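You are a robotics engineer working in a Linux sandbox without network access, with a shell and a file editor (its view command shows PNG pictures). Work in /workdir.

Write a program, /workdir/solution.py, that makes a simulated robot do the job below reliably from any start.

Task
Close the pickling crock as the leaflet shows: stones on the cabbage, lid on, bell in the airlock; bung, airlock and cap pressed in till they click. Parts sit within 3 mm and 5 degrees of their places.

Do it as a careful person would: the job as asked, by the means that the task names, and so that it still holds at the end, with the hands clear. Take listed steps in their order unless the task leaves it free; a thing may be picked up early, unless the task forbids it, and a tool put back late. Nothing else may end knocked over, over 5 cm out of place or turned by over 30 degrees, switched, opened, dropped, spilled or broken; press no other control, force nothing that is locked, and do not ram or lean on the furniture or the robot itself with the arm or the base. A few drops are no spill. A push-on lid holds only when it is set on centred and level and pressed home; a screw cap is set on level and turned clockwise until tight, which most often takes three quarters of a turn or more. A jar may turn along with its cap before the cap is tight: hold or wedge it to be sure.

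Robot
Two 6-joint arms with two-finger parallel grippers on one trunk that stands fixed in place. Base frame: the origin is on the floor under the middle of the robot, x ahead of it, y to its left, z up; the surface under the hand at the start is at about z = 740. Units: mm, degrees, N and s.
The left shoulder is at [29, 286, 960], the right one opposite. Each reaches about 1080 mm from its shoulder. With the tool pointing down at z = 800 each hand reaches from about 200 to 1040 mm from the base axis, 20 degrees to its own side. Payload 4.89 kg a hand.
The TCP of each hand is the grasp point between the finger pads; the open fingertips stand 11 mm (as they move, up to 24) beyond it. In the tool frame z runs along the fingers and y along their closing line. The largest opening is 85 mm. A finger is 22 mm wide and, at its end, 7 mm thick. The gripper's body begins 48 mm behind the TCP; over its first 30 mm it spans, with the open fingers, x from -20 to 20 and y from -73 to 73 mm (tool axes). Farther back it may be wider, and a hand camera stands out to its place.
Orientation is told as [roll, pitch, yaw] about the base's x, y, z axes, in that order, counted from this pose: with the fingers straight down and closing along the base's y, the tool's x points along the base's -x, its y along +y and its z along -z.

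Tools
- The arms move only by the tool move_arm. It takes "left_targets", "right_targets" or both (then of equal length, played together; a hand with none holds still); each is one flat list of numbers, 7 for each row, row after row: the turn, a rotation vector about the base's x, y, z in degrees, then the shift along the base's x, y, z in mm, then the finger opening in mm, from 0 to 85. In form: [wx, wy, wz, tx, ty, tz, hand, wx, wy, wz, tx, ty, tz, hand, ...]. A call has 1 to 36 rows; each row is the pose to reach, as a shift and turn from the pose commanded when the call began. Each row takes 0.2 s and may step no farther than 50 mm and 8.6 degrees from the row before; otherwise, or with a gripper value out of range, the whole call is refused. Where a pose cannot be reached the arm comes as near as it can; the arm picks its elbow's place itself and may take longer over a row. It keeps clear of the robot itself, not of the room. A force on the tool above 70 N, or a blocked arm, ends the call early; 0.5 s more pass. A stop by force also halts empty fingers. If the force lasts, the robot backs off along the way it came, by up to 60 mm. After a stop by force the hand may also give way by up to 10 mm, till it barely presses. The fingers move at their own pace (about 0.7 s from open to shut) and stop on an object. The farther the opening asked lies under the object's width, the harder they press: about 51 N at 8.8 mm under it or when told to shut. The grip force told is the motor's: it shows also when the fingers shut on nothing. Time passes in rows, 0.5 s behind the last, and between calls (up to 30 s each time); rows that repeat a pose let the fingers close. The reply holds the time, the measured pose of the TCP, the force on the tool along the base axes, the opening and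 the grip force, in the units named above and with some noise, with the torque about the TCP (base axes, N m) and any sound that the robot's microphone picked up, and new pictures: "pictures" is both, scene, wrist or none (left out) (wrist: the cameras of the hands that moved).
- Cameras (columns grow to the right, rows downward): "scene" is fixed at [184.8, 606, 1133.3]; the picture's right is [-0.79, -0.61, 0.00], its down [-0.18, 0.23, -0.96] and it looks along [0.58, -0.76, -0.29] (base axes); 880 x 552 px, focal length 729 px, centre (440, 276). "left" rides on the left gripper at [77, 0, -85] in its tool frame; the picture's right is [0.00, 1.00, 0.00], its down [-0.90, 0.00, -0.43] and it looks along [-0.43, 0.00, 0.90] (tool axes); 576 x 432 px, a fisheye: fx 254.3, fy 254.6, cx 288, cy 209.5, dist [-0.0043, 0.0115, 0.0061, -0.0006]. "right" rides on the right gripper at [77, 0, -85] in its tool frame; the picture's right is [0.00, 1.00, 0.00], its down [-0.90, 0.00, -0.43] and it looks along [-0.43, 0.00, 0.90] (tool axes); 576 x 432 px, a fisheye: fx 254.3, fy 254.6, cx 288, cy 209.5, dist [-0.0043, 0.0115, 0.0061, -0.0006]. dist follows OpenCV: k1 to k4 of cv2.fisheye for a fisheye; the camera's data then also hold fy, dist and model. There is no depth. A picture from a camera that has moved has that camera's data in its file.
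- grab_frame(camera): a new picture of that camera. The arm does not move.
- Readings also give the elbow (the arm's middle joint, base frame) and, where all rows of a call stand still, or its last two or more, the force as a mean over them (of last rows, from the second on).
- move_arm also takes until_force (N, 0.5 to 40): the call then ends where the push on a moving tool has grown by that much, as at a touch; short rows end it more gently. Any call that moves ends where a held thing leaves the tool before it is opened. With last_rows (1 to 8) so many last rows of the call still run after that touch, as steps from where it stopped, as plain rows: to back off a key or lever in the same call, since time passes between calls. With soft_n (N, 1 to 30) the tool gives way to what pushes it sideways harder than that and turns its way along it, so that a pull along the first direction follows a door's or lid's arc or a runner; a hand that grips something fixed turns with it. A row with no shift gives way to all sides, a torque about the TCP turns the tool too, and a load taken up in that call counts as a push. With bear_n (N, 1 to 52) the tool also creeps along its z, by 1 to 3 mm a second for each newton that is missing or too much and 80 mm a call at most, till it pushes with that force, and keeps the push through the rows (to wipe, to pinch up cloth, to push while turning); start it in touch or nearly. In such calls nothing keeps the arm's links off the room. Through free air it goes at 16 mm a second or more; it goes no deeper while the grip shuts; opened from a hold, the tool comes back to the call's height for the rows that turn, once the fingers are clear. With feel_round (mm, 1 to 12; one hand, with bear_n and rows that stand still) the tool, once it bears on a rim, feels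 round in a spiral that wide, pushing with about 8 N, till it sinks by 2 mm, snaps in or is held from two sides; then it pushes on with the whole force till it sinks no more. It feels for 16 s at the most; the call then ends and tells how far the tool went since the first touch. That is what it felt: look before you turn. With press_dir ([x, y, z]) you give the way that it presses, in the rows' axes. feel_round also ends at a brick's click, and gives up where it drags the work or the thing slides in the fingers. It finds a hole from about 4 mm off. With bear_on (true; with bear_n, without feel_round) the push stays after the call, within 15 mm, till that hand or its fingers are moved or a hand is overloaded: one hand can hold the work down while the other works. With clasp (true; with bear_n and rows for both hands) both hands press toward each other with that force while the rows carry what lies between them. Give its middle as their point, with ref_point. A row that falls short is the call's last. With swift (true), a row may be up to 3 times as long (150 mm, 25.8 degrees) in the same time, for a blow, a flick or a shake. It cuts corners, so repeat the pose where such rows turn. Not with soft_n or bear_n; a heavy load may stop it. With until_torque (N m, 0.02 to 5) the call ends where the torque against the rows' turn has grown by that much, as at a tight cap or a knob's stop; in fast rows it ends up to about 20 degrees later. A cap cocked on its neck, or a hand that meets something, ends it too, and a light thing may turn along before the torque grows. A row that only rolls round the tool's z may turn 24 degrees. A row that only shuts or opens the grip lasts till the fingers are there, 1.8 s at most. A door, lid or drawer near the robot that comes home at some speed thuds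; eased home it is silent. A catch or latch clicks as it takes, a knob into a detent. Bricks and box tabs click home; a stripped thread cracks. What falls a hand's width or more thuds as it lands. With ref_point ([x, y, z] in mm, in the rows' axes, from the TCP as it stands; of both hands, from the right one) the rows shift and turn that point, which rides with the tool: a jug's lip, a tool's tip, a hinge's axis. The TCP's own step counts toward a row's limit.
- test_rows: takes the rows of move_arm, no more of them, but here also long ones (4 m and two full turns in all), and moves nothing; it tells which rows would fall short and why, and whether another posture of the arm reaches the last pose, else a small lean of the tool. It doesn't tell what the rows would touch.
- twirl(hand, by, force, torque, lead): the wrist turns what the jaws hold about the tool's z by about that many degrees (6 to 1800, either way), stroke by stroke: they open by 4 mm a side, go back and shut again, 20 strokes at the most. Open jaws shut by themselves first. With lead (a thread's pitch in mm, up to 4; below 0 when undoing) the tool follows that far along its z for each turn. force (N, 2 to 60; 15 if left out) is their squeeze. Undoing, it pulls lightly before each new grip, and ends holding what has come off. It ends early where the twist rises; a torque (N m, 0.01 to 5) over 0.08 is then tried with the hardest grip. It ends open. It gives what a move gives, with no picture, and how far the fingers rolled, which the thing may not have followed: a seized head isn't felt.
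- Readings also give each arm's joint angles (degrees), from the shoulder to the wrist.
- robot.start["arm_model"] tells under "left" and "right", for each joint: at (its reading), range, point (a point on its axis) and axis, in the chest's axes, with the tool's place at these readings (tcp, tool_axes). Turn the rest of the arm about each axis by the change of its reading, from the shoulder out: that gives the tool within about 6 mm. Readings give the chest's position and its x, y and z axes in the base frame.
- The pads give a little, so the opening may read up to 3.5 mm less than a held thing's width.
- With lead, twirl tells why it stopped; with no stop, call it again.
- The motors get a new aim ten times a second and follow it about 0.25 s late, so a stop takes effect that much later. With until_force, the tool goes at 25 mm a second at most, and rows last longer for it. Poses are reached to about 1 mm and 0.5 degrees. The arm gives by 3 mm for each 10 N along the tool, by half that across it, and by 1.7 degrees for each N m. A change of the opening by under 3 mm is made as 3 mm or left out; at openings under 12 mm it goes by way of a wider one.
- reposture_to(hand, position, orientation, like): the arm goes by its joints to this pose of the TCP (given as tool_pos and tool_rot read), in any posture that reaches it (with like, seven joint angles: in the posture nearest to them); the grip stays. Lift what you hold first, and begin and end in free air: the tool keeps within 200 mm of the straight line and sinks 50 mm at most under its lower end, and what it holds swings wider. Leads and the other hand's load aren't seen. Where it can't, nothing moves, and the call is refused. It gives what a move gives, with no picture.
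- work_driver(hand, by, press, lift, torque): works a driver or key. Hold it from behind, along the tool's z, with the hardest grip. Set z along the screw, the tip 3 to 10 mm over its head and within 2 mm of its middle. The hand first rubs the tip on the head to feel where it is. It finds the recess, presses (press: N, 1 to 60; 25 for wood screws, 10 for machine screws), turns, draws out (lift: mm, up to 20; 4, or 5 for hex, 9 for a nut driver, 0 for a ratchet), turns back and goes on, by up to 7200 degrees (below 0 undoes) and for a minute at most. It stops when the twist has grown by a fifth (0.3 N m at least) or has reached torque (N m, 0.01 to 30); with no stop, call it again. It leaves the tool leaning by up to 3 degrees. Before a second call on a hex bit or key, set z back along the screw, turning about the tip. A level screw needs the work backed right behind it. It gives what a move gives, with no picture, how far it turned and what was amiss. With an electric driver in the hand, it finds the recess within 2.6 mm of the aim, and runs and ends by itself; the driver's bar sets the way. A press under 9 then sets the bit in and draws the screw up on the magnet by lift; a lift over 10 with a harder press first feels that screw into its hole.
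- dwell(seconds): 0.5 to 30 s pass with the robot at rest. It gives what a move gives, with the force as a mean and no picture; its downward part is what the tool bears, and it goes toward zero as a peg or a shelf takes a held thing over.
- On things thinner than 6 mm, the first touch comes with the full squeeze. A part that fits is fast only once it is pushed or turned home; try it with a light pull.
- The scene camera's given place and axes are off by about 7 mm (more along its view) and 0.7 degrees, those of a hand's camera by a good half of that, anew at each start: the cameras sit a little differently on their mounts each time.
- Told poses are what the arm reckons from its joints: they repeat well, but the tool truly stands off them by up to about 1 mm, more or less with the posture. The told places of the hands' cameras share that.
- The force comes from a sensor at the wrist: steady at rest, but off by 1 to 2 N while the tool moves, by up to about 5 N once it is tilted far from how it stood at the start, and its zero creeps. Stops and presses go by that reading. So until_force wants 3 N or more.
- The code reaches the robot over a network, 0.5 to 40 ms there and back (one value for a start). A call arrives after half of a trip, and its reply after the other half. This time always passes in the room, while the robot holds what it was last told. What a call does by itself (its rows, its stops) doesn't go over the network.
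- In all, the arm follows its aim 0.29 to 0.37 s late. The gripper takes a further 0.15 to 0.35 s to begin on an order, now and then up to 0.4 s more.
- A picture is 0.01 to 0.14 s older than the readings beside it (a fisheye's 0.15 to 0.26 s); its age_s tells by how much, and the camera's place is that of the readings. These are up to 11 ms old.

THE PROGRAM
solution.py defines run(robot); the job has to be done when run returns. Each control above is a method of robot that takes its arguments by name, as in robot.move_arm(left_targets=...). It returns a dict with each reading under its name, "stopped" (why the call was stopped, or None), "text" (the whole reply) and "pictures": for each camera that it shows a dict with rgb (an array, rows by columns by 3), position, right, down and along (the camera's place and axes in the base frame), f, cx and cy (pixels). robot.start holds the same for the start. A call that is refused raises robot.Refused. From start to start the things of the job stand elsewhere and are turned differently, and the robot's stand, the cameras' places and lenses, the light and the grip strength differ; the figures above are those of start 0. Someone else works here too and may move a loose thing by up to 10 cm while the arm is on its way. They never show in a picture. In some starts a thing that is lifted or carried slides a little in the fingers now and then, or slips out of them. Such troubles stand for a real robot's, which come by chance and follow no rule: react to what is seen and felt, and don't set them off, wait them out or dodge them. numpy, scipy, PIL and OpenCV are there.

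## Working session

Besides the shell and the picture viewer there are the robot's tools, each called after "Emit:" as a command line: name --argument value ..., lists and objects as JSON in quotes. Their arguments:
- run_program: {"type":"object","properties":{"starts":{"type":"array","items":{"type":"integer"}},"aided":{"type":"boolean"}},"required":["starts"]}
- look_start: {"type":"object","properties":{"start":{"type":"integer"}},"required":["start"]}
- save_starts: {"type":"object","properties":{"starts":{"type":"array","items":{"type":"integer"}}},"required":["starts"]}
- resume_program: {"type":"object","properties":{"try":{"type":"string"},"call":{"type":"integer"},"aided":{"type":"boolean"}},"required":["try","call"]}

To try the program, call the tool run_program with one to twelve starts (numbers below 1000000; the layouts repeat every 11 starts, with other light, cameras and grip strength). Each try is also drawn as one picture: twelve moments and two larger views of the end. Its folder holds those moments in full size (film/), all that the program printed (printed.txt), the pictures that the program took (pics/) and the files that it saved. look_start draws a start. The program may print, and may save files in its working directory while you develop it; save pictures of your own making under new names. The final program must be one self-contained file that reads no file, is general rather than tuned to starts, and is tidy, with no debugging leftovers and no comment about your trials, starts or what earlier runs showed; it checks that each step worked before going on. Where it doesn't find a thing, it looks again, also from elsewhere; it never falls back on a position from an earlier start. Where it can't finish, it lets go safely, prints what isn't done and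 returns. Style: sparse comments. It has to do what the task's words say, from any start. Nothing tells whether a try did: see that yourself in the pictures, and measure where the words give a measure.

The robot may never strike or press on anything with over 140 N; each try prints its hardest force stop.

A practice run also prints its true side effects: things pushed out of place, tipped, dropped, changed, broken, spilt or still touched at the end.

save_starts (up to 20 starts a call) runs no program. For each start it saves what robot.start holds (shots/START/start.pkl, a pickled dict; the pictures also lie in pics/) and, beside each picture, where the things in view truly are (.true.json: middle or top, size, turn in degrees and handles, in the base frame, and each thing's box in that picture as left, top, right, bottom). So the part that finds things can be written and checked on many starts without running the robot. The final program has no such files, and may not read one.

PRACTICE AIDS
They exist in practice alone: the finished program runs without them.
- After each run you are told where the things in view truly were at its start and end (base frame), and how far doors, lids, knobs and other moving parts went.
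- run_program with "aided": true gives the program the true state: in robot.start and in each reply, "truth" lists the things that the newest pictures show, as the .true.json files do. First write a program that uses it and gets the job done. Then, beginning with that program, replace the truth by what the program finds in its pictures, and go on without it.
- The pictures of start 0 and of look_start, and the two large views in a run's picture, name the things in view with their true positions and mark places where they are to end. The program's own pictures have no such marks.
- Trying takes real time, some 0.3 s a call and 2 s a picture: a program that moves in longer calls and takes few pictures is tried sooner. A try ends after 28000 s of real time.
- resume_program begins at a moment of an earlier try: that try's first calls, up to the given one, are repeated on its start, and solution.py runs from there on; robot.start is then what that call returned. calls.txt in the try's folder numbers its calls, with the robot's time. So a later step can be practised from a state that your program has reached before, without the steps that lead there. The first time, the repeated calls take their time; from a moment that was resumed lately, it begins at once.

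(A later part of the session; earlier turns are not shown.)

```bash
cd /workdir && cat src/b_vision.py
```

```text
# ---------------------------------------------------------------- seeing

class View:
    """A picture of a hand's fisheye camera."""

    def __init__(self, arm, picture):
        self.arm, self.tool, self.opening = arm, arm.tool, arm.opening
        self.raw = cv2.GaussianBlur(np.asarray(picture['rgb'], np.float32), (0, 0), 0.7)
        self.focal = np.array([picture['f'], picture['fy']])
        self.centre = np.array([picture['cx'], picture['cy']])
        self.dist = picture['dist']

    @property
    def pose(self):
        return self.tool @ self.arm.mount

    @property
    def eye(self):
        return self.pose[:3, 3]

    def project(self, points):
        pose, k = self.pose, self.dist
        q = (points - pose[:3, 3]) @ pose[:3, :3]
        r = np.hypot(q[..., 0], q[..., 1]) + 1e-9
        angle = np.arctan2(r, q[..., 2])
        a2 = angle * angle
        scale = angle * (1 + a2 * (k[0] + a2 * (k[1] + a2 * (k[2] + a2 * k[3])))) / r
        return q[..., :2] * scale[..., None] * self.focal + self.centre

    def colours(self, pixels, how=cv2.INTER_LINEAR):
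        pixels = pixels.astype(np.float32)
        return cv2.remap(self.raw, pixels[..., 0], pixels[..., 1], how) * self.arm.balance

    def sees(self, points, margin=1.5):
        """Which points lie in the picture and aren't behind the hand."""
        pixels = self.project(points)
        inside = (norm(pixels - self.centre, axis=1) < 272) & (pixels[:, 1] > 4) & (pixels[:, 1] < len(self.raw) - 5)
        eye, boxes = self.arm.mount[:3, 3], hand_boxes(self.opening)
        ray = (apply(inv(self.tool), points) - eye)[:, None] + 1e-9
        a, b = (boxes[:, 0] - margin - eye) / ray, (boxes[:, 1] + margin - eye) / ray
        enter, leave = np.minimum(a, b).max(-1), np.maximum(a, b).min(-1)
        return inside & ~((enter < leave) & (enter < 1) & (leave > 0)).any(1)


def cone(vertices, eye):
    """The outline of a convex body as seen from the eye: its corners and its sides' outward normals."""
    rays = vertices - eye
    ahead = unit(unit(rays).mean(0))
    across = unit(np.cross(ahead, [0.31, 0.93, 0.17]))
    flat = rays @ np.c_[across, np.cross(ahead, across)] / np.maximum(rays @ ahead, 1)[:, None]
    corners = vertices[cv2.convexHull((100 * flat).astype(np.float32), returnPoints=False)[:, 0]]
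    normals = unit(np.cross(np.roll(corners, -1, 0) - corners, corners - eye))
    return corners, normals * np.sign((normals * (corners - corners.mean(0))).sum())


def beyond(points, eye, normals):
    """How far points lie outside a cone of sight."""
    return ((points - eye) @ normals.T).max(1)


def trace(bodies, eye, step):
    """Points and outward normals on the outline of a group of convex bodies."""
    cones = [cone(body, eye) for body in bodies]
    points, normals = [], []
    for i, (corners, sides) in enumerate(cones):
        edges = np.roll(corners, -1, 0) - corners
        run = np.r_[0, np.cumsum(norm(np.cross(edges, unit(corners - eye)), axis=1))]
        at = np.arange(step / 2, run[-1], step)
        k = np.searchsorted(run, at) - 1
        spots = corners[k] + edges[k] * ((at - run[k]) / np.diff(run)[k])[:, None]
        keep = np.ones(len(spots), bool)
        for _, other in cones[:i] + cones[i + 1:]:
            keep &= beyond(spots, eye, other) > 0.8
        points.append(spots[keep])
        normals.append(sides[k][keep])
    return np.vstack(points), np.vstack(normals)


def outlines(thing, eye):
    """A thing's edges as seen from the eye: points, outward normals, tint and vagueness in mm."""
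    kind, axis = thing.kind, thing.pose[:3, 2]
    yield *trace(thing.parts, eye, np.clip(kind.radius / 12, 1.6, 4.5)), kind.tint, 0.5
    if kind.hole and axis @ unit(eye - apply(thing.pose, [0, 0, kind.hole[1]])) > 0.3:
        radius, z, vague = kind.hole
        yield *trace([apply(thing.pose, ring(radius, z))], eye, np.clip(radius / 5, 1.8, 7)), darkness, vague
    if kind.stripe:
        radius, low, high = kind.stripe
        sides = ring(1, 0) @ thing.pose[:3, :3].T
        for z, sign in ((low, -1), (high, 1)):
            points = apply(thing.pose, ring(radius, z))
            rays = unit(eye - points)
            normals = unit(np.cross(np.cross(axis, sides), rays))
            near = (rays * sides).sum(1) > 0.3
            yield points[near], (sign * np.sign(normals @ axis)[:, None] * normals)[near], darkness, 0.5


def in_sight(view, thing, points, blockers):
    """Which points of a thing the view shows."""
    eye, keep = view.eye, view.sees(points)
    for other in blockers:
        if other.kind is CROCK and norm((other.middle - thing.middle)[:2]) < CROCK.radius:
            mouth = cone(apply(other.pose, ring(*CROCK.hole[:2])), eye)[1]
            keep &= (points[:, 2] > other.top) | (beyond(points, eye, mouth) < -3)
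        elif norm(other.middle - eye) < norm(thing.middle - eye):
            for part in other.parts:
                keep &= beyond(points, eye, cone(part, eye)[1]) > 4
    return keep


def nearest_edges(view, points, normals, tint, vague, reach):
    """For each outline point: the offset of the picture's edge, its weight, and its gradient.

    Offsets are counted in tolerances, which cover a pixel and the edge's own vagueness.
    """
    pixels = view.project(points)
    slopes = np.stack([view.project(points + 0.1 * axis) - pixels for axis in np.eye(3)], -1) / 0.1
    tangent = np.einsum('nij,nj->ni', slopes, np.cross(normals, unit(points - view.eye)))
    outward = unit(tangent[:, ::-1] * [1, -1])
    outward *= np.sign(np.einsum('ni,nij,nj->n', outward, slopes, normals))[:, None]
    gradient = np.einsum('ni,nij->nj', outward, slopes)
    tolerance = np.hypot(1.1, vague * norm(gradient, axis=1))
    reach = np.ceil(reach + np.median(tolerance) - 1.3)
    steps = np.arange(-reach - 2, reach + 2.01, 0.5)
    profile = view.colours(pixels[:, None] + steps[:, None] * outward[:, None], cv2.INTER_CUBIC)
    change = norm(profile[:, 4:-2] - profile[:, 2:-4], axis=-1)
    level = tint(profile).reshape(-1, *profile.shape[:2])
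    strength = change * np.clip(level[..., :-6] - level[..., 6:], 0, 1).max(0)
    peak = (change[:, 1:-1] >= change[:, :-2]) & (change[:, 1:-1] >= change[:, 2:])
    strength, steps = strength[:, 1:-1] * peak, steps[4:-4]
    row, k = np.arange(len(points)), (np.sqrt(strength) * (1 - 0.6 * (steps / reach) ** 2)).argmax(1)
    a, b, c = change[row, k], change[row, k + 1], change[row, k + 2]
    offset = steps[k] + 0.25 * np.clip((a - c) / (a - 2 * b + c - 1e-6), -1, 1)
    return offset / tolerance, np.clip(strength[row, k] / 2 - 0.2, 0, 1), gradient / tolerance[:, None]


def match(view, thing, reach, blockers=()):
    """Points on the thing's visible edges, their offsets, weights and gradients."""
    found = [(np.zeros((0, 3)), np.zeros(0), np.zeros(0), np.zeros((0, 3)))]
    for points, normals, tint, vague in outlines(thing, view.eye):
        keep = in_sight(view, thing, points, blockers) if len(points) else np.zeros(0, bool)
        if keep.any():
            found.append((points[keep], *nearest_edges(view, points[keep], normals[keep], tint, vague, reach)))
    return [np.concatenate(column) for column in zip(*found)]


def robust(offset, weight, reach):
    return weight / (1 + (offset / max(reach / 4.5, 0.55)) ** 2) ** 2


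def motion_rows(points, gradient, centre, axes):
    """How the edges move with shifts along and turns (degrees) about the axes through a centre."""
    return np.c_[gradient @ axes, np.radians(np.cross(points - centre, gradient) @ axes)]


def colour_share(thing, views, blockers):
    """The share of the thing's inside that shows its colour."""
    shares = [np.zeros(0)]
    for view in views:
        rim = trace(thing.parts[:1], view.eye, thing.kind.radius / 6)[0]
        points = np.vstack([rim.mean(0) + scale * (rim - rim.mean(0)) for scale in (0.55, 0.8)])
        points = points[in_sight(view, thing, points, blockers)]
        if len(points):
            hue, chroma = hue_chroma(view.colours(view.project(points)[None])[0])
            low, high, faint, _ = thing.kind.colours[0] if thing.kind.colours else (0, 0, 0, 0)
            shares.append((low - 12 < hue) & (hue < high + 12) & (chroma > 0.55 * faint) if faint else chroma < 0.09)
    return np.concatenate(shares).sum() / max(sum(map(len, shares)), 1)


def agreement(thing, views, blockers=()):
    """The share of the thing's visible edges that the pictures bear out."""
    found = [match(view, thing, 2.5, blockers) for view in views]
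    good = sum((weight * (abs(offset) < 1)).sum() for _, offset, weight, _ in found)
    coloured = min(colour_share(thing, views, blockers) / 0.7, 1) if thing.kind.plain else 1
    return coloured * good / max(sum(len(offset) for _, offset, _, _ in found), 30)


def fit(thing, views, spread, reach=8.0, axes=np.eye(3), centre=None, blockers=()):
    """The thing moved onto the pictures' edges, and their agreement.

    spread tells how far it may well be off: three shifts and three turns, along and about the axes.
    """
    fitted = Thing(thing.kind, thing.pose)
    centre = thing.middle if centre is None else centre
    stiffness = np.diag(1 / np.maximum(spread, 1e-3) ** 2)
    total = np.zeros(6)
    for span in np.geomspace(reach, 2.5, 6).tolist() + [2.5]:
        normal, right = stiffness.copy(), -stiffness @ total
        for view in views:
            points, offset, weight, gradient = match(view, fitted, span, blockers)
            rows = motion_rows(points, gradient, centre + axes @ total[:3], axes)
            weighted = rows.T * robust(offset, weight, span) * 40 / max(len(points), 40)
            normal += weighted @ rows
            right += weighted @ offset
        total += np.linalg.solve(normal, right)
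        fitted.pose = shift(axes @ total[:3]) @ turn(axes @ total[3:], centre) @ thing.pose
    return fitted, agreement(fitted, views, blockers)


def sliding(thing):
    """The spread of a thing that rests on a level surface."""
    turns = not thing.kind.round or 45 < thing.tilt < 135
    return np.array([20, 20, 0, 0, 0, 20 * turns])


def calibrate(arm, views, things):
    """Refines where the camera sits on the hand, along with the places of the things it saw."""
    stiffness = 1 / np.r_[[5.0] * 3, [0.7] * 3, np.tile([30.0] * 3, len(things))] ** 2
    total = np.zeros(len(stiffness))
    for reach in (18, 14, 10, 7, 5, 4, 3, 2.5, 2.5, 2.5):
        normal, right = np.diag(stiffness), -stiffness * total
        for view in views:
            for i, thing in enumerate(things):
                points, offset, weight, gradient = match(view, thing, reach)
                if (weight * (abs(offset) < reach / 2.5)).sum() < 0.45 * len(offset) and reach < 8:
                    continue
                rows = np.zeros((len(points), len(total)))
                rows[:, :6] = -motion_rows(points, gradient, view.eye, view.pose[:3, :3])
                rows[:, 6 + 3 * i:9 + 3 * i] = motion_rows(points, gradient, thing.middle, np.eye(3))[:, [0, 1, 5]]
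                weighted = rows.T * robust(offset, weight, reach)
                normal += weighted @ rows
                right += weighted @ offset
        step = np.linalg.solve(normal, right)
        total += step
        arm.mount = arm.mount @ shift(step[:3]) @ turn(step[3:6])
        for thing, (x, y, yaw) in zip(things, step[6:].reshape(-1, 3)):
            thing.pose = shift([x, y, 0]) @ turn([0, 0, yaw], thing.middle) @ thing.pose


class Plan:
    """A grid over the work area, as seen from above."""
    CELL = 2.5
    CORNER = np.array([100.0, -1000.0])
    SHAPE = (480, 800)

    @classmethod
    def cells(cls, points):
        return np.clip(np.rint((points[..., :2] - cls.CORNER) / cls.CELL).astype(int), 0, np.array(cls.SHAPE) - 1)

    @classmethod
    def points(cls, z, stride=1):
        index = np.stack(np.meshgrid(*[np.arange(0, n, stride) for n in cls.SHAPE], indexing='ij'), -1)
        return np.dstack([cls.CORNER + (index + (stride - 1) / 2) * cls.CELL, np.full(index.shape[:2], z)])

    @classmethod
    def enlarge(cls, coarse):
        return cv2.resize(coarse.astype(np.float32), cls.SHAPE[::-1], interpolation=cv2.INTER_LINEAR)

    @staticmethod
    def disc(radius):
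        size = 2 * int(round(radius / Plan.CELL)) + 1
        return cv2.getStructuringElement(cv2.MORPH_ELLIPSE, (size, size))


def from_above(view, z):
    """The picture laid on a level plane, and how well it shows each cell."""
    coarse = Plan.points(z, 4)
    pixels = Plan.enlarge(view.project(coarse))
    seen = view.sees(coarse.reshape(-1, 3), 4).reshape(coarse.shape[:2])
    distance = norm(coarse - view.eye, axis=-1)
    weight = seen * (distance < 850) * (np.clip(view.eye[2] - z, 0, None) / distance) ** 3 * (400 / distance) ** 2
    return view.colours(pixels), Plan.enlarge(weight)


def table_colour(views):
    samples = []
    for view in views:
        picture, weight = from_above(view, TABLE)
        samples.append(picture[::4, ::4][weight[::4, ::4] > 0.4 * weight.max()])
    return np.median(np.vstack(samples), 0)


def likeness(kind, picture):
    """How much each cell has the kind's colour; with no kind, that of the bare table."""
    hue, chroma = hue_chroma(picture)
    if kind and kind.colours:
        return np.max([within(hue, a, b, 7) * within(chroma, c, d, 0.04) for a, b, c, d in kind.colours], 0)
    if kind is None:
        return within(chroma, 0, 0.045, 0.03) * within(picture.mean(-1), 40, 225, 25)
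    light = picture.min(-1).clip(0, 255)
    around = Plan.enlarge(cv2.medianBlur(light[2::4, 2::4].astype(np.uint8), 11))
    return np.clip(np.log((light + 15) / (around + 15)) / 0.2, 0, 1) * within(chroma, 0, 0.08, 0.04)


def evidence(kind, views, z):
    total, weights = np.zeros(Plan.SHAPE, np.float32), np.full(Plan.SHAPE, 0.003, np.float32)
    for view in views:
        picture, weight = from_above(view, z)
        total += weight * likeness(kind, picture)
        weights += weight
    return total / weights


def footprint(kind, pose):
    """Kernels that average over a thing's plan and over a band around it."""
    size = int(norm(kind.points - kind.middle, axis=1).max() / Plan.CELL) + 8
    mask = np.zeros((2 * size + 1, 2 * size + 1), np.uint8)
    for part in [ring(76, 0)] if kind is CROCK else kind.parts:
        cells = np.rint(apply(pose, part)[:, 1::-1] / Plan.CELL + size).astype(np.int32)
        cv2.fillConvexPoly(mask, cv2.convexHull(cells), 1)
    band = cv2.dilate(mask, Plan.disc(16)) - cv2.dilate(mask, Plan.disc(4))
    return [(kernel / kernel.sum()).astype(np.float32) for kernel in (mask, band)]


def guesses(kind, views, tilt, level, allowed, count):
    """The resting poses whose plans best fit the colours, each with its score."""
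    height = {0: kind.face, 90: kind.lying, 180: 0.7 * kind.height}[tilt]
    colour = evidence(kind, views, TABLE + level + height)
    yaws = [0] if kind.round and tilt != 90 else np.arange(0, 360, 15)
    best, best_yaw = np.full(Plan.SHAPE, -1, np.float32), np.zeros(Plan.SHAPE)
    for yaw in yaws:
        inside, band = footprint(kind, resting(kind, tilt, [0, 0, 0], yaw))
        score = cv2.filter2D(colour, -1, inside - 0.8 * band)
        best_yaw[score > best] = yaw
        best = np.maximum(best, score)
    best *= allowed
    found = []
    while len(found) < count and best.max() > 0.2:
        i, j = np.unravel_index(best.argmax(), Plan.SHAPE)
        place = np.r_[Plan.CORNER + Plan.CELL * np.array([i, j]), TABLE + level]
        found.append((Thing(kind, resting(kind, tilt, place, best_yaw[i, j])), best[i, j]))
        cv2.circle(best, (int(j), int(i)), int(max(kind.radius, 30) / Plan.CELL), 0, -1)
    return found


def best_views(thing, views, count):
    def worth(view):
        return view.sees(apply(thing.pose, thing.kind.points)).mean() ** 3 / norm(thing.middle - view.eye)
    return sorted(views, key=worth, reverse=True)[:count]


def search(kind, views, rests, others):
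    """The likeliest thing of a kind in the pictures, given its rests (tilt, level, allowed cells)."""
    best, best_score = None, 0.0
    tall = [other for other in others if other.kind is CROCK]
    for tilt, level, allowed in rests:
        for guess, colour in guesses(kind, views, tilt, level, allowed, 3):
            chosen = best_views(guess, views, 2 if all(view.arm.calibrated for view in views) else 1)
            for yaw in (0, 180) if tilt == 90 else (0,):
                start = Thing(kind, turn([0, 0, yaw], guess.middle) @ guess.pose)
                reach = np.clip(2500 / norm(start.middle - chosen[0].eye), 6, 16)
                thing, agree = fit(start, chosen, sliding(start), reach, blockers=tall)
                score = agree + 0.3 * colour - 0.06 * (tilt == 180)
                if agree > SEEN + 0.05 and score > best_score:
                    best, best_score = thing, score
    return best
```

```bash
cd /workdir && cat src/c_arm.py
```

```text
# ---------------------------------------------------------------- moving

class Heights:
    """How high the things stand over each cell, grown by margins."""

    def __init__(self, things):
        self.maps = {0: np.full(Plan.SHAPE, TABLE, np.float32)}
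        for part in sorted((part for thing in things for part in thing.parts), key=lambda p: p[:, 2].max()):
            cells = Plan.cells(part)[:, ::-1].astype(np.int32)
            cv2.fillConvexPoly(self.maps[0], cv2.convexHull(cells), float(part[:, 2].max()))

    def gap(self, points, margin):
        """The least height of points over whatever stands within a margin of them."""
        if margin not in self.maps:
            self.maps[margin] = cv2.dilate(self.maps[0], Plan.disc(margin))
        i, j = Plan.cells(points).T
        return (points[:, 2] - self.maps[margin][i, j]).min()


class Arm:
    def __init__(self, robot, name, readings):
        self.robot, self.name, self.readings = robot, name, readings
        self.mount, self.balance = CAMERA_MOUNT, np.ones(3, np.float32)
        self.calibrated = False
        self.grip = 85.0
        self.load = self.hold = None
        self.heard = ''
        model = readings['arm_model'][name]
        joints = np.array(model['point']) + readings['chest position']
        across, ahead = np.array(model['axis'][1]), np.array(model['axis'][5])
        self.base = joints[0]
        self.length = sum(norm(np.cross(joints[b] - joints[a], across)) for a, b in ((1, 3), (3, 4)))
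        self.offset = (joints[5] - joints[0]) @ across
        self.wrist = abs((joints[6] - joints[5]) @ ahead)
        self.stem = (np.array(model['tcp']) - model['point'][5]) @ np.array(model['tool_axes'][2])
        self.side = np.sign(self.base[1])
        self.home = tool_pose([self.base[0] + 430, self.base[1] + 60 * self.side, TABLE + 320], [0, 0, 0])

    def read(self, what):
        return self.readings[f'{self.name}_{what}']

    @property
    def tool(self):
        return tool_pose(self.read('tool_pos'), self.read('tool_rot'))

    @property
    def opening(self):
        return float(self.read('opening'))

    @property
    def force(self):
        return np.array(self.read('contact_force'))

    def bearing(self, point):
        return heading(point[:2] - self.base[:2])

    def posture(self, pose):
        """How strained a tool pose is, and points under the wrist and forearm; None out of reach."""
        along = pose[:3, 2]
        wrist = pose[:3, 3] - self.stem * along
        out = wrist - self.base
        if norm(out[:2]) < 260:
            return None
        azimuth = np.arctan2(out[1], out[0]) - np.arcsin(self.offset / norm(out[:2]))
        across = np.array([-np.sin(azimuth), np.cos(azimuth), 0])
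        ahead = unit(np.cross(along, across))
        knuckle = wrist - self.wrist * ahead
        forearm = knuckle - self.offset * across
        slack = self.length - norm(forearm - self.base)
        roll = abs(np.degrees(np.arctan2(-pose[:3, 1] @ ahead, -pose[:3, 0] @ ahead)))
        if not 8 < slack < 520 or roll > 165 or abs(along @ across) > 0.88:
            return None
        strain = max(0, 45 - slack) / 15 + (roll / 90) ** 2 + 2 * (along @ across) ** 2
        links = np.array([wrist, knuckle, (knuckle + forearm) / 2, forearm])
        return strain, (links[:, None] + np.vstack([ring(62, -30, 10), ring(30, -62, 6)])).reshape(-1, 3)

    def in_reach(self, pose):
        """The pose, drawn toward the middle of the arm's range as far as needed."""
        inward = unit((self.base - pose[:3, 3]) * [1, 1, 0])
        if norm((self.base - pose[:3, 3])[:2]) < 550:
            inward = -inward
        for distance in range(0, 300, 8):
            if self.posture(shift(distance * inward) @ pose):
                return shift(distance * inward) @ pose
        return pose

    def body(self, pose, cloud):
        posture = self.posture(pose)
        return np.vstack([apply(pose, cloud), posture[1]]) if posture else apply(pose, cloud)

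    def command(self, rows, **options):
        rows = [float(x) for row in rows for x in (*row, np.clip(self.grip, 0, 85))]
        self.readings = self.robot.move_arm(**{f'{self.name}_targets': rows}, **options)
        self.heard += str(self.readings.get('heard') or '')
        if self.load:
            self.load.pose = self.tool @ self.hold
        return self.readings['stopped']

    def follow(self, poses, **options):
        """Moves through poses that lie a row apart, and tells why it stopped, if it did."""
        while poses:
            start, rows = self.tool, []
            for pose in poses[:34]:
                rotation = turn_between(start, pose)
                if norm(rotation) > 150:
                    break
                rows.append(np.r_[rotation, (pose - start)[:3, 3]])
            poses = poses[len(rows):]
            stopped = self.command(rows + rows[-1:], **options)
            if stopped:
                return stopped
        return None

    def straight(self, goal, step=20.0, **options):
        start = self.tool
        way, rotation = (goal - start)[:3, 3], turn_between(start, goal)
        count = int(max(norm(way) / step, norm(rotation) / 6)) + 1
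        return self.follow([shift(way * s) @ turn(rotation * s, start[:3, 3]) @ start
                            for s in np.arange(1, count + 1) / count], **options)

    def nudge(self, way):
        return self.command([np.r_[0, 0, 0, way]] * 3)

        self.grip = opening
        self.command([np.zeros(6)] * 3)

    def travel(self, goal, heights):
        """Goes to a pose over everything on the way; a load stays low where it can."""
        cloud = hand_points(max(self.opening, self.grip))
        if self.load:
            cloud = np.vstack([cloud, apply(self.hold, self.load.kind.points)])
        ends = []
        for pose in (self.tool, goal):
            angles, bearing = tool_angles(pose), self.bearing(pose[:3, 3]) + 10 * self.side
            ends.append(np.r_[pose[:3, 3], angles[:2], bearing + wrap(angles[2] - bearing)])
        span = ends[1] - ends[0]
        count = int(max(norm(span[:2]) / 20, norm(span[3:]) / 6)) + 2
        way = np.linspace(ends[0], ends[1], count)
        clear, level = (18, 30) if self.load else (25, 75)
        for spot in way:
            for _ in range(2):
                body = self.body(tool_pose(spot[:3], spot[3:]), cloud)
                need = spot[2] + max(clear - heights.gap(body, 35), TABLE + level - body[:, 2].min())
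                spot[2] = need if self.load else max(need, spot[2])
                spot[:3] = self.in_reach(tool_pose(spot[:3], spot[3:]))[:3, 3]
        apart = abs(np.arange(count)[:, None] - np.arange(count)) * max(norm(span[:2]) / count, 5)
        way[:, 2] = (np.r_[ends[0][2], way[1:-1, 2], ends[1][2]].clip(way[:, 2]) - 1.5 * apart).max(1)
        way = np.vstack([ends[0], way, ends[1]])
        steps = np.diff(way, axis=0)
        pace = np.maximum(norm(steps[:, :3], axis=1) / (32 if self.load else 44), norm(steps[:, 3:], axis=1) / 6.5)
        run = np.r_[0, np.cumsum(pace + 1e-6)]
        speeds = np.ones(int(np.ceil(run[-1])) + 1)
        speeds[[0, -1]] = 0.5
        marks = np.cumsum(speeds) / speeds.sum() * run[-1]
        rows = np.array([np.interp(marks, run, column) for column in way.T]).T
        return self.follow([tool_pose(row[:3], row[3:]) for row in rows])

    def lower(self, depth, force, aside=(0, 0), slow=7.0):
        """Goes down till a touch, slowly over the last part; tells whether it touched."""
        fast = max(depth - slow, 0)
        marks = np.r_[np.linspace(0, fast, int(np.ceil(fast / 3.5)) + 1)[1:], np.arange(fast + 1, depth + 1, 1.0)]
        start = self.tool
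        return self.follow([shift([*aside, -z]) @ start for z in marks], until_force=force)

    def look(self):
        return View(self, self.robot.grab_frame(camera=self.name)['pictures'][self.name])
```

```bash
cd /workdir && cat src/d_job.py
```

```text
# ---------------------------------------------------------------- choosing grasps

@dataclass
class Move:
    """An arm takes a thing, holding it at a pose in the tool frame, and brings it to a goal."""
    cost: float
    arm: Arm
    hold: np.ndarray
    opening: float
    goal: np.ndarray = None
    final: bool = True


def grasps(thing, arm):
    """Ways to pinch a thing: its pose in the tool frame, the width held and a cost."""
    kind, axis = thing.kind, thing.pose[:3, 2]
    if thing.tilt < 45 or thing.tilt > 135:
        upright = thing.tilt < 45
        point = apply(thing.pose, kind.pinch)
        level = turn(swing(axis, UP if upright else -UP), point) @ thing.pose
        depth = kind.pinch[2] - kind.floor if upright else kind.height - kind.pinch[2]
        leans = (0, 8, 16, 24, 32) if kind is not AIRLOCK else (0, 15, 30)
        if kind.round:
            ways = [(arm.bearing(point) + yaw, kind.width, 0) for yaw in range(-150, 151, 15)]
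        else:
            along = heading(level[:3, 0])
            ways = [(along + yaw, 38 if yaw % 180 else kind.width, 3 * (yaw % 180 > 0)) for yaw in (0, 90, 180, 270)]
    else:
        point = apply(thing.pose, [0, 0, 52 if kind is AIRLOCK else 0.6 * kind.height])
        level = turn(swing(axis, unit(axis * [1, 1, 0])), point) @ thing.pose
        depth, leans = kind.lying, (-55, -48, -40, -30, -15, 0, 15, 30, 38)
        ways = [(heading(axis) + yaw, kind.width, 0) for yaw in (0, 180)]
    for yaw, width, cost in ways:
        for lean in leans:
            aside = np.clip(lean / 5, -4, 4)
            sin, cos = abs(np.sin(np.radians(lean))), np.cos(np.radians(lean))
            deepest = min((depth - 1.8 - (PAD_HALF - abs(aside)) * sin) / cos, 14)
            for past, extra in ((deepest, 0), (5.5, 2))[:1 + (deepest > 10)]:
                tool = aimed(point, [aside, 0, fingertip(width) - past], yaw, lean)
                yield inv(tool) @ level, width, cost + extra + (lean / 22) ** 2 * (thing.tilt < 45)


def stance_cost(arm, tool, cloud, heights, rise):
    """The cost of a hand's pose for reach and for room; None where it can't be taken."""
    low, high = arm.posture(tool), arm.posture(raised(tool, rise))
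    if not low or not high:
        return None
    body = np.vstack([apply(tool, cloud), low[1]])
    if heights.gap(body, 0) < 0.5 or low[1][:, 2].min() < TABLE + 25:
        return None
    tight = sum(cost for margin, cost in ((3, 8), (10, 4), (22, 1.5)) if heights.gap(body, margin) < 0.5)
    return max(low[0], high[0]) + tight


def hover_rise(thing, tool, opening):
    """How far over its grasp the hand stands to look, the fingertips clear of the thing."""
    return thing.top + 14 - apply(tool, hand_points(opening))[:, 2].min()


def pickups(thing, arms, heights):
    moves = []
    for arm in arms:
        for hold, width, cost in grasps(thing, arm):
            tool = thing.pose @ inv(hold)
            ways = []
            for play, extra in ((22, 0), (12, 1.5), (7, 4)):
                stance = stance_cost(arm, tool, hand_points(width + play), heights, 50)
                if stance is not None:
                    ways.append(Move(cost + extra + stance, arm, hold, width + play))
                    if stance < 1.5:
                        break
            moves += sorted(ways, key=lambda move: move.cost)[:1]
    return sorted(moves, key=lambda move: move.cost)


def cheapest(picks, goals, heights, rise):
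    """The cheapest pairing of a pickup with a goal; goals are (pose, cost)."""
    best = None
    for pick in picks:
        if best and pick.cost >= best.cost:
            break
        cloud = hand_points(pick.opening)
        for goal, extra in goals:
            tool = goal @ inv(pick.hold)
            if tool[2, 2] > -0.5:
                continue
            stance = stance_cost(pick.arm, tool, cloud, heights, rise)
            if stance is None:
                continue
            cost = pick.cost + extra + stance + 2 * (1 + tool[2, 2]) + 3 * (tool[2, 0] > 0.3) * (extra == 0)
            if not best or cost < best.cost:
                best = Move(cost, pick.arm, pick.hold, pick.opening, goal)
    return best


# ---------------------------------------------------------------- the job

class Job:
    def __init__(self, robot):
        self.arms = [Arm(robot, name, robot.start) for name in ('left', 'right')]
        self.crock, self.holder, self.lid = Thing(CROCK), Thing(HOLDER), Thing(LID)
        self.stones = [Thing(STONE), Thing(STONE)]
        self.steps = self.stones + [self.lid] + [Thing(kind) for kind in (BUNG, AIRLOCK, BELL, CAP)]
        self.things = [self.crock, self.lid] + self.stones + [self.holder] + self.steps[3:]
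        self.table = np.ones(Plan.SHAPE, np.float32)
        self.bare = np.zeros(Plan.SHAPE, np.float32)

    def others(self, *left_out):
        return [thing for thing in self.things if thing.pose is not None and thing not in left_out]

    def nearest_arm(self, place):
        return min(self.arms, key=lambda arm: norm((arm.base - place)[:2]))

    def go(self, arm, goal, *ignored):
        for other in self.arms:
            if other is not arm and norm((other.tool - other.home)[:3, 3]) > 30 and self.in_the_way(other, goal):
                self.go(other, other.home)
        if arm.travel(goal, Heights(self.others(arm.load, *ignored))):
            raise Retry('the way was cut short: ' + str(arm.readings['stopped']))

    @staticmethod
    def in_the_way(arm, goal):
        return (arm.tool[1, 3] - goal[1, 3]) * arm.side < 620

    # ------------------------------------------------------------ finding

    def overview(self, nearer=False):
        """Pictures of the whole table from both hands."""
        spots = [(640, 130, 15), (560, -160, 15), (760, -30, 22)]
        if nearer:
            spots = [(x, y, 10) for y, xs in ((230, (540, 780)), (-20, (800, 560)), (-290, (560, 780))) for x in xs]
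        views = []
        for arm in self.arms:
            for x, y, lean in spots:
                place = [arm.base[0] + x - 40, arm.base[1] + (y - 110 * (arm.side > 0)) * arm.side, TABLE + 330]
                self.go(arm, arm.in_reach(tool_pose(place, [0, -lean, 0])))
                views.append(arm.look())
            if arm is self.arms[0]:
                self.go(arm, arm.home)
        return views

    def map_table(self, views):
        """Keeps which cells are bare table, and which belong to the table at all."""
        self.bare = evidence(None, views, TABLE)
        grey = cv2.morphologyEx((self.bare > 0.5).astype(np.uint8), cv2.MORPH_OPEN, Plan.disc(40))
        outline = max(cv2.findContours(grey, cv2.RETR_EXTERNAL, cv2.CHAIN_APPROX_SIMPLE)[0], key=cv2.contourArea)
        self.table = cv2.fillConvexPoly(np.zeros(Plan.SHAPE, np.float32), cv2.convexHull(outline), 1)

    def rests(self, thing, fallen):
        """Where and how a thing can rest: tilt, level and the cells allowed."""
        kind, free = thing.kind, self.table.copy()
        for other in self.others(thing):
            if other.foot < TABLE + 10:
                for part in other.parts:
                    cv2.fillConvexPoly(free, cv2.convexHull(Plan.cells(part)[:, ::-1].astype(np.int32)), 0)
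        tilts = [90] if kind is AIRLOCK else [0]
        if fallen and kind not in (CROCK, HOLDER):
            tilts = [0, 180] + [90] * (kind.lying > 0)
        rests = [(tilt, 0, free) for tilt in tilts if (kind, tilt) != (AIRLOCK, 0)]

        def around(other, radius):
            return norm(Plan.points(0)[..., :2] - other.middle[:2], axis=-1) < radius
        if kind is AIRLOCK and self.holder.pose is not None:
            rests.append((0, HOLDER.height - 22, around(self.holder, 12)))
        if fallen and thing is self.stones[0]:
            rests.append((0, kind.seat, around(self.crock, 60)))
        elif fallen and self.lid.done:
            rests += [(tilt, LID_TOP, around(self.crock, 88)) for tilt in tilts]
        return rests

    def identify(self, thing, views, fallen=False):
        found = search(thing.kind, views, self.rests(thing, fallen), self.others(thing))
        if found:
            thing.pose = found.pose
        return found is not None

    def survey(self):
        views = self.overview()
        for arm in self.arms:
            colour = table_colour([view for view in views if view.arm is arm])
            arm.balance = (colour.mean() / colour).astype(np.float32)
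        self.map_table(views)
        for thing in self.things[:5]:
            self.identify(thing, views)
        for arm in reversed(self.arms):
            self.calibrate(arm, [view for view in views if view.arm is arm])
        for thing in self.things:
            thing.pose = None
        for thing in self.things:
            self.identify(thing, views)
        for thing in self.things:
            if thing.pose is None and thing is not self.holder:
                self.relocate(thing)

    def calibrate(self, arm, wide_views):
        """Looks at one thing from several sides to learn where the camera sits."""
        marks = [thing for thing in self.others() if thing.kind in (LID, STONE, HOLDER)]
        marks.sort(key=lambda thing: norm((thing.middle - arm.base)[:2]) - 120 * (thing.kind is LID))
        for mark in marks[:3]:
            views = []
            for yaw, lean, distance in ((-60, 0, 130), (0, 28, 130), (60, 0, 130), (0, 0, 210)):
                pose = aimed(mark.middle, [10, 0, distance], arm.bearing(mark.middle) + yaw, lean)
                pose = arm.in_reach(raised(pose, max(0, 25 - Heights(self.others()).gap(arm.body(pose, hand_points(85)), 35))))
                self.go(arm, pose)
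                views.append(arm.look())
            arm.mount = CAMERA_MOUNT
            near = [Thing(thing.kind, thing.pose) for thing in marks if norm(thing.middle - mark.middle) < 450]
            calibrate(arm, views + wide_views, near)
            closest = min(near, key=lambda thing: norm(thing.middle - mark.middle))
            if min(agreement(closest, [view]) for view in views) > 0.6:
                arm.calibrated = True
                return
        raise GiveUp(f'the {arm.name} camera could not be calibrated')

    def glances(self, thing):
        """Sets of pictures to search in: round the thing's last place, then all over the table."""
        if thing.pose is not None:
            place = np.r_[thing.middle[:2], TABLE + 30]
            arm = self.nearest_arm(place)
            views = []
            for yaw, lean in ((-30, 0), (30, 12)):
                arm.grip = 85.0
                self.go(arm, arm.in_reach(aimed(place, [25, 0, 270], arm.bearing(place) + yaw, lean)))
                views.append(arm.look())
            yield views
        for nearer in (False, True):
            yield self.overview(nearer)

    def relocate(self, thing):
        if not any(self.identify(thing, views, fallen=True) for views in self.glances(thing)):
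            raise GiveUp(f'the {thing.kind.name} was not found')

    def refresh(self, thing, view, reach=10.0):
        """Measures a resting thing anew; False if it isn't where it was."""
        blockers = [view.arm.load] if view.arm.load else []
        if thing.kind is not CROCK and thing.foot < self.crock.top - 20:
            blockers.append(self.crock)
        fitted, agree = fit(thing, [view], sliding(thing), reach, blockers=blockers)
        if norm(fitted.middle - thing.middle) > 3:
            fitted, agree = fit(fitted, [view], sliding(thing), reach, blockers=blockers)
        if agree > SEEN:
            thing.pose = fitted.pose
        return agree > SEEN

    def base(self):
        return self.lid if self.lid.done else self.crock

    def built(self):
        return [thing for thing in self.others() if thing.done or thing is self.crock]

    def refresh_base(self, view):
        """Measures the crock, by its lid once that is on; False if it isn't where it was."""
        base = Thing(self.base().kind, self.base().pose)
        found = self.refresh(base, view)
        if found:
            self.move_built(base)
        return found

    def move_built(self, base):
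        way = shift((base.middle - self.base().middle) * [1, 1, 0])
        for thing in self.built():
            thing.pose = way @ thing.pose

    def view_crock(self, arm):
        """A picture of the crock from above; it is looked for if it has been moved."""
        for _ in range(3):
            base = self.base()
            top = np.r_[base.middle[:2], max(thing.top for thing in self.built())]
            poses = [aimed(top, [25, 0, 100], arm.bearing(top) - 8, lean) for lean in (0, 10, 20, 30)]
            arm.grip = 85.0
            self.go(arm, next((pose for pose in poses if arm.posture(pose)), arm.in_reach(poses[-1])))
            view = arm.look()
            if self.refresh_base(view):
                return view
            for views in self.glances(base):
                found = search(base.kind, views, [(0, base.kind.seat, self.table)], ())
                if found:
                    self.move_built(found)
                    break
        raise GiveUp('the crock was not found')

    def seen_in_seat(self, thing, view):
        """Whether a thing shows at or near a seat; it keeps the pose in which it was seen."""
        kind, seats = thing.kind, self.seats(thing)
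        spread = [3, 3, 0, 0, 0, 5 * (not kind.round)]
        blockers = [self.crock] * (kind is STONE)
        for starts in [self.seat_near(thing, thing.pose)], seats * (kind is STONE and len(seats) > 1):
            fits = [fit(Thing(BELL_TOP if kind is BELL else kind, seat), [view], spread, 8, blockers=blockers) for seat in starts]
            seen, agree = max(fits, key=lambda each: each[1], default=(None, 0))
            if agree > SEEN + 0.1:
                thing.pose = seen.pose
                return True
        return False

    def sits_well(self, thing):
        seat = self.seat_near(thing, thing.pose)
        limit = 3.5 if thing.kind in (LID, BELL) else 2.5
        return norm(thing.middle - apply(seat, thing.kind.middle)) < limit and norm(turn_between(seat, thing.pose)) < 3.5

    # ------------------------------------------------------------ planning

    def seats(self, thing):
        """The poses that a thing may have in the closed crock."""
        place = shift(np.r_[self.base().pose[:2, 3], TABLE + thing.kind.seat])
        first = [stone for stone in self.stones[:1] if stone.done]
        if thing is self.stones[1] and first:
            return [place @ spin(heading(first[0].pose[:3, 0]) + 180)]
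        return [place @ spin(yaw) for yaw in range(0, 360, 15)]

    def heights_for(self, thing):
        """What the hand has to keep clear of as it takes a thing and as it fits it."""
        built = self.built()
        under = built if thing.foot > TABLE + 40 and thing.kind in (STONE, LID) else []
        fitted = built if thing.kind in (STONE, BELL) else [other for other in built if other.kind in (AIRLOCK, BELL)]
        return Heights(self.others(thing, *under)), Heights(self.others(thing, *fitted))

    def spots(self, thing, heights):
        """Bare places on the table that both arms reach, the handiest first."""
        room = (self.bare > 0.6) & (heights.maps[0] <= TABLE) & (self.table > 0)
        room = cv2.morphologyEx(room.astype(np.uint8), cv2.MORPH_CLOSE, Plan.disc(5))
        room = cv2.distanceTransform(room, cv2.DIST_L2, 3)[2::4, 2::4] * Plan.CELL - thing.kind.radius
        places = Plan.points(TABLE, 4)
        far = np.max([norm((places - arm.base)[..., :2], axis=-1) for arm in self.arms], 0)
        worth = np.minimum(room, 110) - 0.6 * np.maximum(far - 700, 0) - 0.05 * norm(places - thing.middle, axis=-1)
        worth[(room < 25) | (far > 880)] = -np.inf
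        spots = []
        while len(spots) < 3 and np.isfinite(worth.max()):
            spots.append(places[np.unravel_index(worth.argmax(), worth.shape)])
            worth[norm(places - spots[-1], axis=-1) < 90] = -np.inf
        return spots

    def plan(self, thing):
        """The next move: straight into the crock, or else to a handier place on the table."""
        kind = thing.kind
        around, over = self.heights_for(thing)
        seats = [(seat, 0) for seat in self.seats(thing)]
        if kind is BELL:
            seats = [(raised(seat, 18), 0) for seat, _ in seats]
        rise = kind.entry - (seats[0][0][2, 3] - TABLE) + 22
        picks = pickups(thing, self.arms, around)
        direct = cheapest(picks, seats, over, rise) if kind is not BELL or thing.tilt < 45 else None
        if direct and direct.cost < 6:
            return direct
        tilt = 90 if kind is AIRLOCK and thing.tilt > 45 else 0
        stops = []
        for spot in self.spots(thing, around):
            onward = None
            for yaw in range(0, 360, 30):
                stop = Thing(kind, resting(kind, tilt, spot, yaw))
                if not (onward and kind.round and tilt == 0):
                    onward = cheapest(pickups(stop, self.arms, around), seats, over, rise)
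                if onward:
                    stops.append((stop.pose, onward.cost + 3))
        relay = cheapest(picks, stops, around, 50)
        if relay and (not direct or relay.cost < direct.cost):
            relay.final = False
            return relay
        if not direct:
            raise GiveUp(f'no way to take the {kind.name} as it lies')
        return direct

    # ------------------------------------------------------------ handling

    def pick(self, thing, move):
        arm, kind = move.arm, thing.kind
        arm.grip = move.opening

        def grasp():
            return thing.pose @ inv(move.hold)
        rise = hover_rise(thing, grasp(), move.opening)
        self.go(arm, raised(grasp(), rise))
        if not self.refresh(thing, arm.look(), 14):
            raise Retry(f'the {kind.name} is not where it was')
        if norm((grasp() - arm.tool)[:2, 3]) > 2.5 or norm(turn_between(arm.tool, grasp())) > 2:
            arm.straight(raised(grasp(), rise))
        if arm.straight(grasp(), 4.5, until_force=6):
            raise Retry(f'the fingers met something on the way to the {kind.name}')
        if not self.refresh(thing, arm.look()):
            raise Retry(f'the {kind.name} is not between the fingers')
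        if norm((grasp() - arm.tool)[:3, 3]) > 1.2 or norm(turn_between(arm.tool, grasp())) > 1.5:
            arm.straight(grasp(), 3, until_force=6)
        arm.set_grip(0)
        if arm.opening < 6:
            raise Retry(f'the fingers missed the {kind.name}')
        hold = inv(arm.tool) @ thing.pose
        hold[1, 3] = move.hold[1, 3]
        hold[:3, :3] = (turn(turn_between(move.hold, hold) * [0, 1, 0]) @ move.hold)[:3, :3]
        arm.load, arm.hold = thing, hold

    def check_hold(self, arm, view):
        """Measures how the load sits in the fingers."""
        thing, axes = arm.load, arm.tool[:3, :3]
        if arm.opening < 6:
            raise Retry(f'the {thing.kind.name} has slipped out')
        pads = apply(arm.tool, [0, 0, fingertip(arm.opening) - 6])
        steady, agree = fit(thing, [view], [1, 0.5, 0.25, 0.15, 0.25, 0.15], 5, axes, pads)
        slides = [(0, 0)] + [(drop, pitch) for drop in (0, 6, 12) for pitch in (-30, -15, 0, 15, 30)] * int(agree < 0.6)
        starts = [Thing(thing.kind, raised(turn(axes[:, 1] * pitch, pads) @ thing.pose, -drop)) for drop, pitch in slides]
        slid, slid_agree = max((fit(start, [view], [5, 0.5, 5, 0.3, 4, 0.3], 16, axes, pads) for start in starts),
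                               key=lambda each: each[1])
        if max(agree, slid_agree) < SEEN:
            raise Retry(f'the {thing.kind.name} does not show between the fingers')
        thing.pose = slid.pose if slid_agree > agree + 0.1 else steady.pose
        arm.hold = inv(arm.tool) @ thing.pose

    def let_go(self, arm, play=14):
        arm.set_grip((arm.load.kind.width if arm.opening < 6 else arm.opening) + play)
        arm.load = None

    def set_down(self, thing, move):
        arm = move.arm
        self.go(arm, raised(move.goal, 25) @ inv(arm.hold))
        self.check_hold(arm, arm.look())
        arm.straight(raised(move.goal, 9) @ inv(arm.hold), 8)
        arm.lower(16, 3.5, slow=11)
        self.let_go(arm)
        arm.straight(raised(arm.tool, hover_rise(thing, arm.tool, arm.opening)))
        thing.pose = raised(thing.pose, TABLE - thing.foot)
        if not self.refresh(thing, arm.look(), 14):
            raise Retry(f'the {thing.kind.name} did not stay where it was put')

    def seat_near(self, thing, pose):
        """The seat that is turned most like a pose."""
        seats = self.seats(thing)
        if len(seats) == 1:
            return seats[0]
        return frame((turn(swing(pose[:3, 2], UP)) @ pose)[:3, :3], seats[0][:3, 3])

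    def fit_in(self, thing, move):
        """Brings the load over its seat, lowers it in and lets go."""
        arm, kind = move.arm, thing.kind
        hover = kind.entry - kind.seat + 7

        def above(height):
            return raised(self.seat_near(thing, move.goal), height) @ inv(arm.hold)
        if kind is LID:
            self.look_past_lid(arm, above(hover + 15))
        self.go(arm, above(hover))
        for aside in ((0, 0), (1.3, 0), (-1.3, 0), (0, 1.3), (0, -1.3), (2.6, 0), (-2.6, 0)):
            for _ in range(3):
                view = arm.look()
                self.check_hold(arm, view)
                if kind is not LID and not self.refresh_base(view):
                    raise Retry('the crock is not where it was')
                goal = shift((spin(tool_angles(arm.tool)[2]) @ [*aside, 0, 0])[:3]) @ above(hover)
                error = (goal @ arm.hold - thing.pose)[:2, 3]
                if norm(error) < 1.5 and norm(turn_between(arm.tool, goal)) < 1:
                    break
                arm.straight(goal, 8)
                error = (goal @ arm.hold - thing.pose)[:2, 3]
            if self.lower_in(arm, thing, error):
                return
            arm.straight(above(hover), 8)
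        raise Retry(f'the {kind.name} does not go in')

    def look_past_lid(self, arm, over):
        """The lid hides what is under it, so it is seen from the side that the crock hasn't moved."""
        sides = [over @ shift([0, side, 0]) for side in (-190, 190)]
        sides.sort(key=lambda pose: norm((pose - arm.tool)[:3, 3]) + 500 * (arm.posture(pose) is None))
        for pose in sides:
            self.go(arm, arm.in_reach(pose))
            view = arm.look()
            self.check_hold(arm, view)
            crock = Thing(CROCK, self.crock.pose)
            if self.refresh(crock, view) and norm(crock.middle - self.crock.middle) < 7:
                return
        raise Retry('the crock is not where it was')

    def lower_in(self, arm, thing, aside):
        """Lowers the load onto its seat; False where it stands on the rim."""
        kind = thing.kind
        depth = thing.pose[2, 3] - TABLE - kind.seat
        if kind is BELL:
            depth = apply(arm.tool, hand_points(arm.opening))[:, 2].min() - TABLE - kind.entry - 2
            if arm.lower(depth, 3, aside, slow=3) and thing.pose[2, 3] > TABLE + kind.seat + 26:
                return False
            self.let_go(arm, 6)
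            return True
        arm.lower(depth + 4, 4, aside, slow=min(depth + 4, 10))
        if arm.opening < 6:
            raise Retry(f'the {kind.name} slipped out')
        if thing.pose[2, 3] - TABLE - kind.seat > 4.5:
            return False
        if kind.clicks:
            thing.clicked = self.press(arm, 32)
        self.let_go(arm)
        return True

    @staticmethod
    def press(arm, most):
        """Pushes down in steps, giving way sideways, till a click or a force; then eases off."""
        arm.heard = ''
        arm.nudge([0, 0, 0])
        rest, start = arm.force, arm.tool[2, 3]
        clicked, pushed = False, np.zeros(3)
        while not clicked and (arm.force - rest)[2] < most and start - arm.tool[2, 3] < 6 and pushed[2] > -45:
            step = np.r_[np.clip(0.15 * (arm.force - rest)[:2], -0.6, 0.6), -3.0]
            pushed += step
            stopped = arm.nudge(step)
            clicked = 'snap' in arm.heard or 'click' in arm.heard
            if stopped:
                break
        for _ in range(4):
            if (arm.force - rest)[2] < 3:
                break
            arm.nudge([0, 0, 0.5 * (arm.force - rest)[2]])
        return clicked

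    def push_home(self, thing):
        """Presses a part in from above with the fingertips."""
        opening = {BUNG: 13, AIRLOCK: 27, CAP: 24}[thing.kind]
        top = np.r_[self.base().pose[:2, 3], TABLE + thing.kind.seat + thing.kind.height + 12]
        options = []
        for arm in self.arms:
            for lean in (0, 12, 24, 36):
                tool = aimed(top, [PAD_HALF * (lean > 0), 0, fingertip(opening)], arm.bearing(top), lean)
                if arm.posture(raised(tool, 20)):
                    options.append((arm.posture(tool)[0] + lean / 12, arm, tool))
        _, arm, tool = min(options, key=lambda option: option[0])
        arm.grip = opening
        self.go(arm, tool)
        if not arm.lower(17, 4, slow=12):
            raise Retry(f'the {thing.kind.name} is not on its seat')
        thing.clicked = self.press(arm, 52)
        arm.straight(raised(arm.tool, 25))
        if not thing.clicked:
            raise Retry(f'the {thing.kind.name} did not click')

    def inspect(self, thing, arm):
        """Lifts the open hand off a thing and looks whether it sits in its place."""
        kind = thing.kind
        top = apply(self.seat_near(thing, thing.pose), [0, 0, max(kind.height, kind.entry - kind.seat)])
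        arm.straight(raised(arm.tool, max(top[2] + 14 - apply(arm.tool, hand_points(arm.opening))[:, 2].min(), 0)))
        arm.grip = 85.0
        _, pitch, yaw = tool_angles(arm.tool)
        arm.straight(arm.in_reach(aimed(top, [35 * (kind is BELL), 0, 75], yaw, -pitch)), 35)
        view = arm.look()
        if kind is not LID:
            self.refresh_base(view)
        return self.seen_in_seat(thing, view) and self.sits_well(thing)

    def recover(self, thing):
        """Frees the hands after a step went wrong, and finds the crock and the thing again."""
        for arm in self.arms:
            if arm.load and arm.opening > 6:
                self.put_back(arm)
            if arm.load or arm.grip == 0:
                arm.load = None
                arm.set_grip(thing.kind.width + 22)
        view = self.view_crock(self.nearest_arm(self.crock.middle))
        if thing is self.stones[1] and not self.seen_in_seat(self.stones[0], view):
            raise GiveUp('the first stone is no longer in its place')
        if not self.seen_in_seat(thing, view):
            self.relocate(thing)

    def put_back(self, arm):
        """Sets the load down on a bare part of the table."""
        thing = arm.load
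        heights = Heights(self.others(thing))
        tilt = 90 if thing.kind is AIRLOCK else 0
        stops = [(resting(thing.kind, tilt, spot, yaw), 1) for spot in self.spots(thing, heights) for yaw in range(0, 360, 30)]
        move = cheapest([Move(0, arm, arm.hold, arm.opening + 14)], stops, heights, 50)
        try:
            if move:
                self.set_down(thing, move)
        except Retry:
            pass

    def place(self, thing):
        """Brings a thing into its seat, by way of the table if need be."""
        for _ in range(4):
            move = self.plan(thing)
            if thing is self.lid and thing.foot < TABLE + 20:
                self.view_crock(move.arm)
                move = self.plan(thing)
            self.pick(thing, move)
            if move.final:
                self.fit_in(thing, move)
                if not self.inspect(thing, move.arm) and not thing.clicked:
                    raise Retry(f'the {thing.kind.name} is not in its place')
                return
            self.set_down(thing, move)
        raise Retry(f'the {thing.kind.name} could not be brought to hand')

    def install(self, thing):
        for attempt in range(10):
            try:
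                if attempt:
                    self.recover(thing)
                if not self.sits_well(thing):
                    self.place(thing)
                if thing.kind.clicks and not thing.clicked:
                    self.push_home(thing)
                thing.done = True
                return
            except Retry as trouble:
                print(f'Trying again: {trouble}.')
        raise GiveUp(f'the {thing.kind.name} could not be fitted')

    def work(self):
        self.survey()
        for thing in self.steps:
            self.install(thing)

    def withdraw(self):
        for arm in self.arms:
            if arm.load:
                self.put_back(arm)
            arm.load = None
            arm.travel(arm.home, Heights(self.others()))


def run(robot):
    job = Job(robot)
    try:
        job.work()
    except (GiveUp, Retry, robot.Refused) as reason:
        print(f'Stopped: {reason}.')
    job.withdraw()
    left = [thing.kind.name for thing in job.steps if not thing.done]
    print('Not done: ' + ', '.join(left) + '.' if left else 'The crock is closed.')
```

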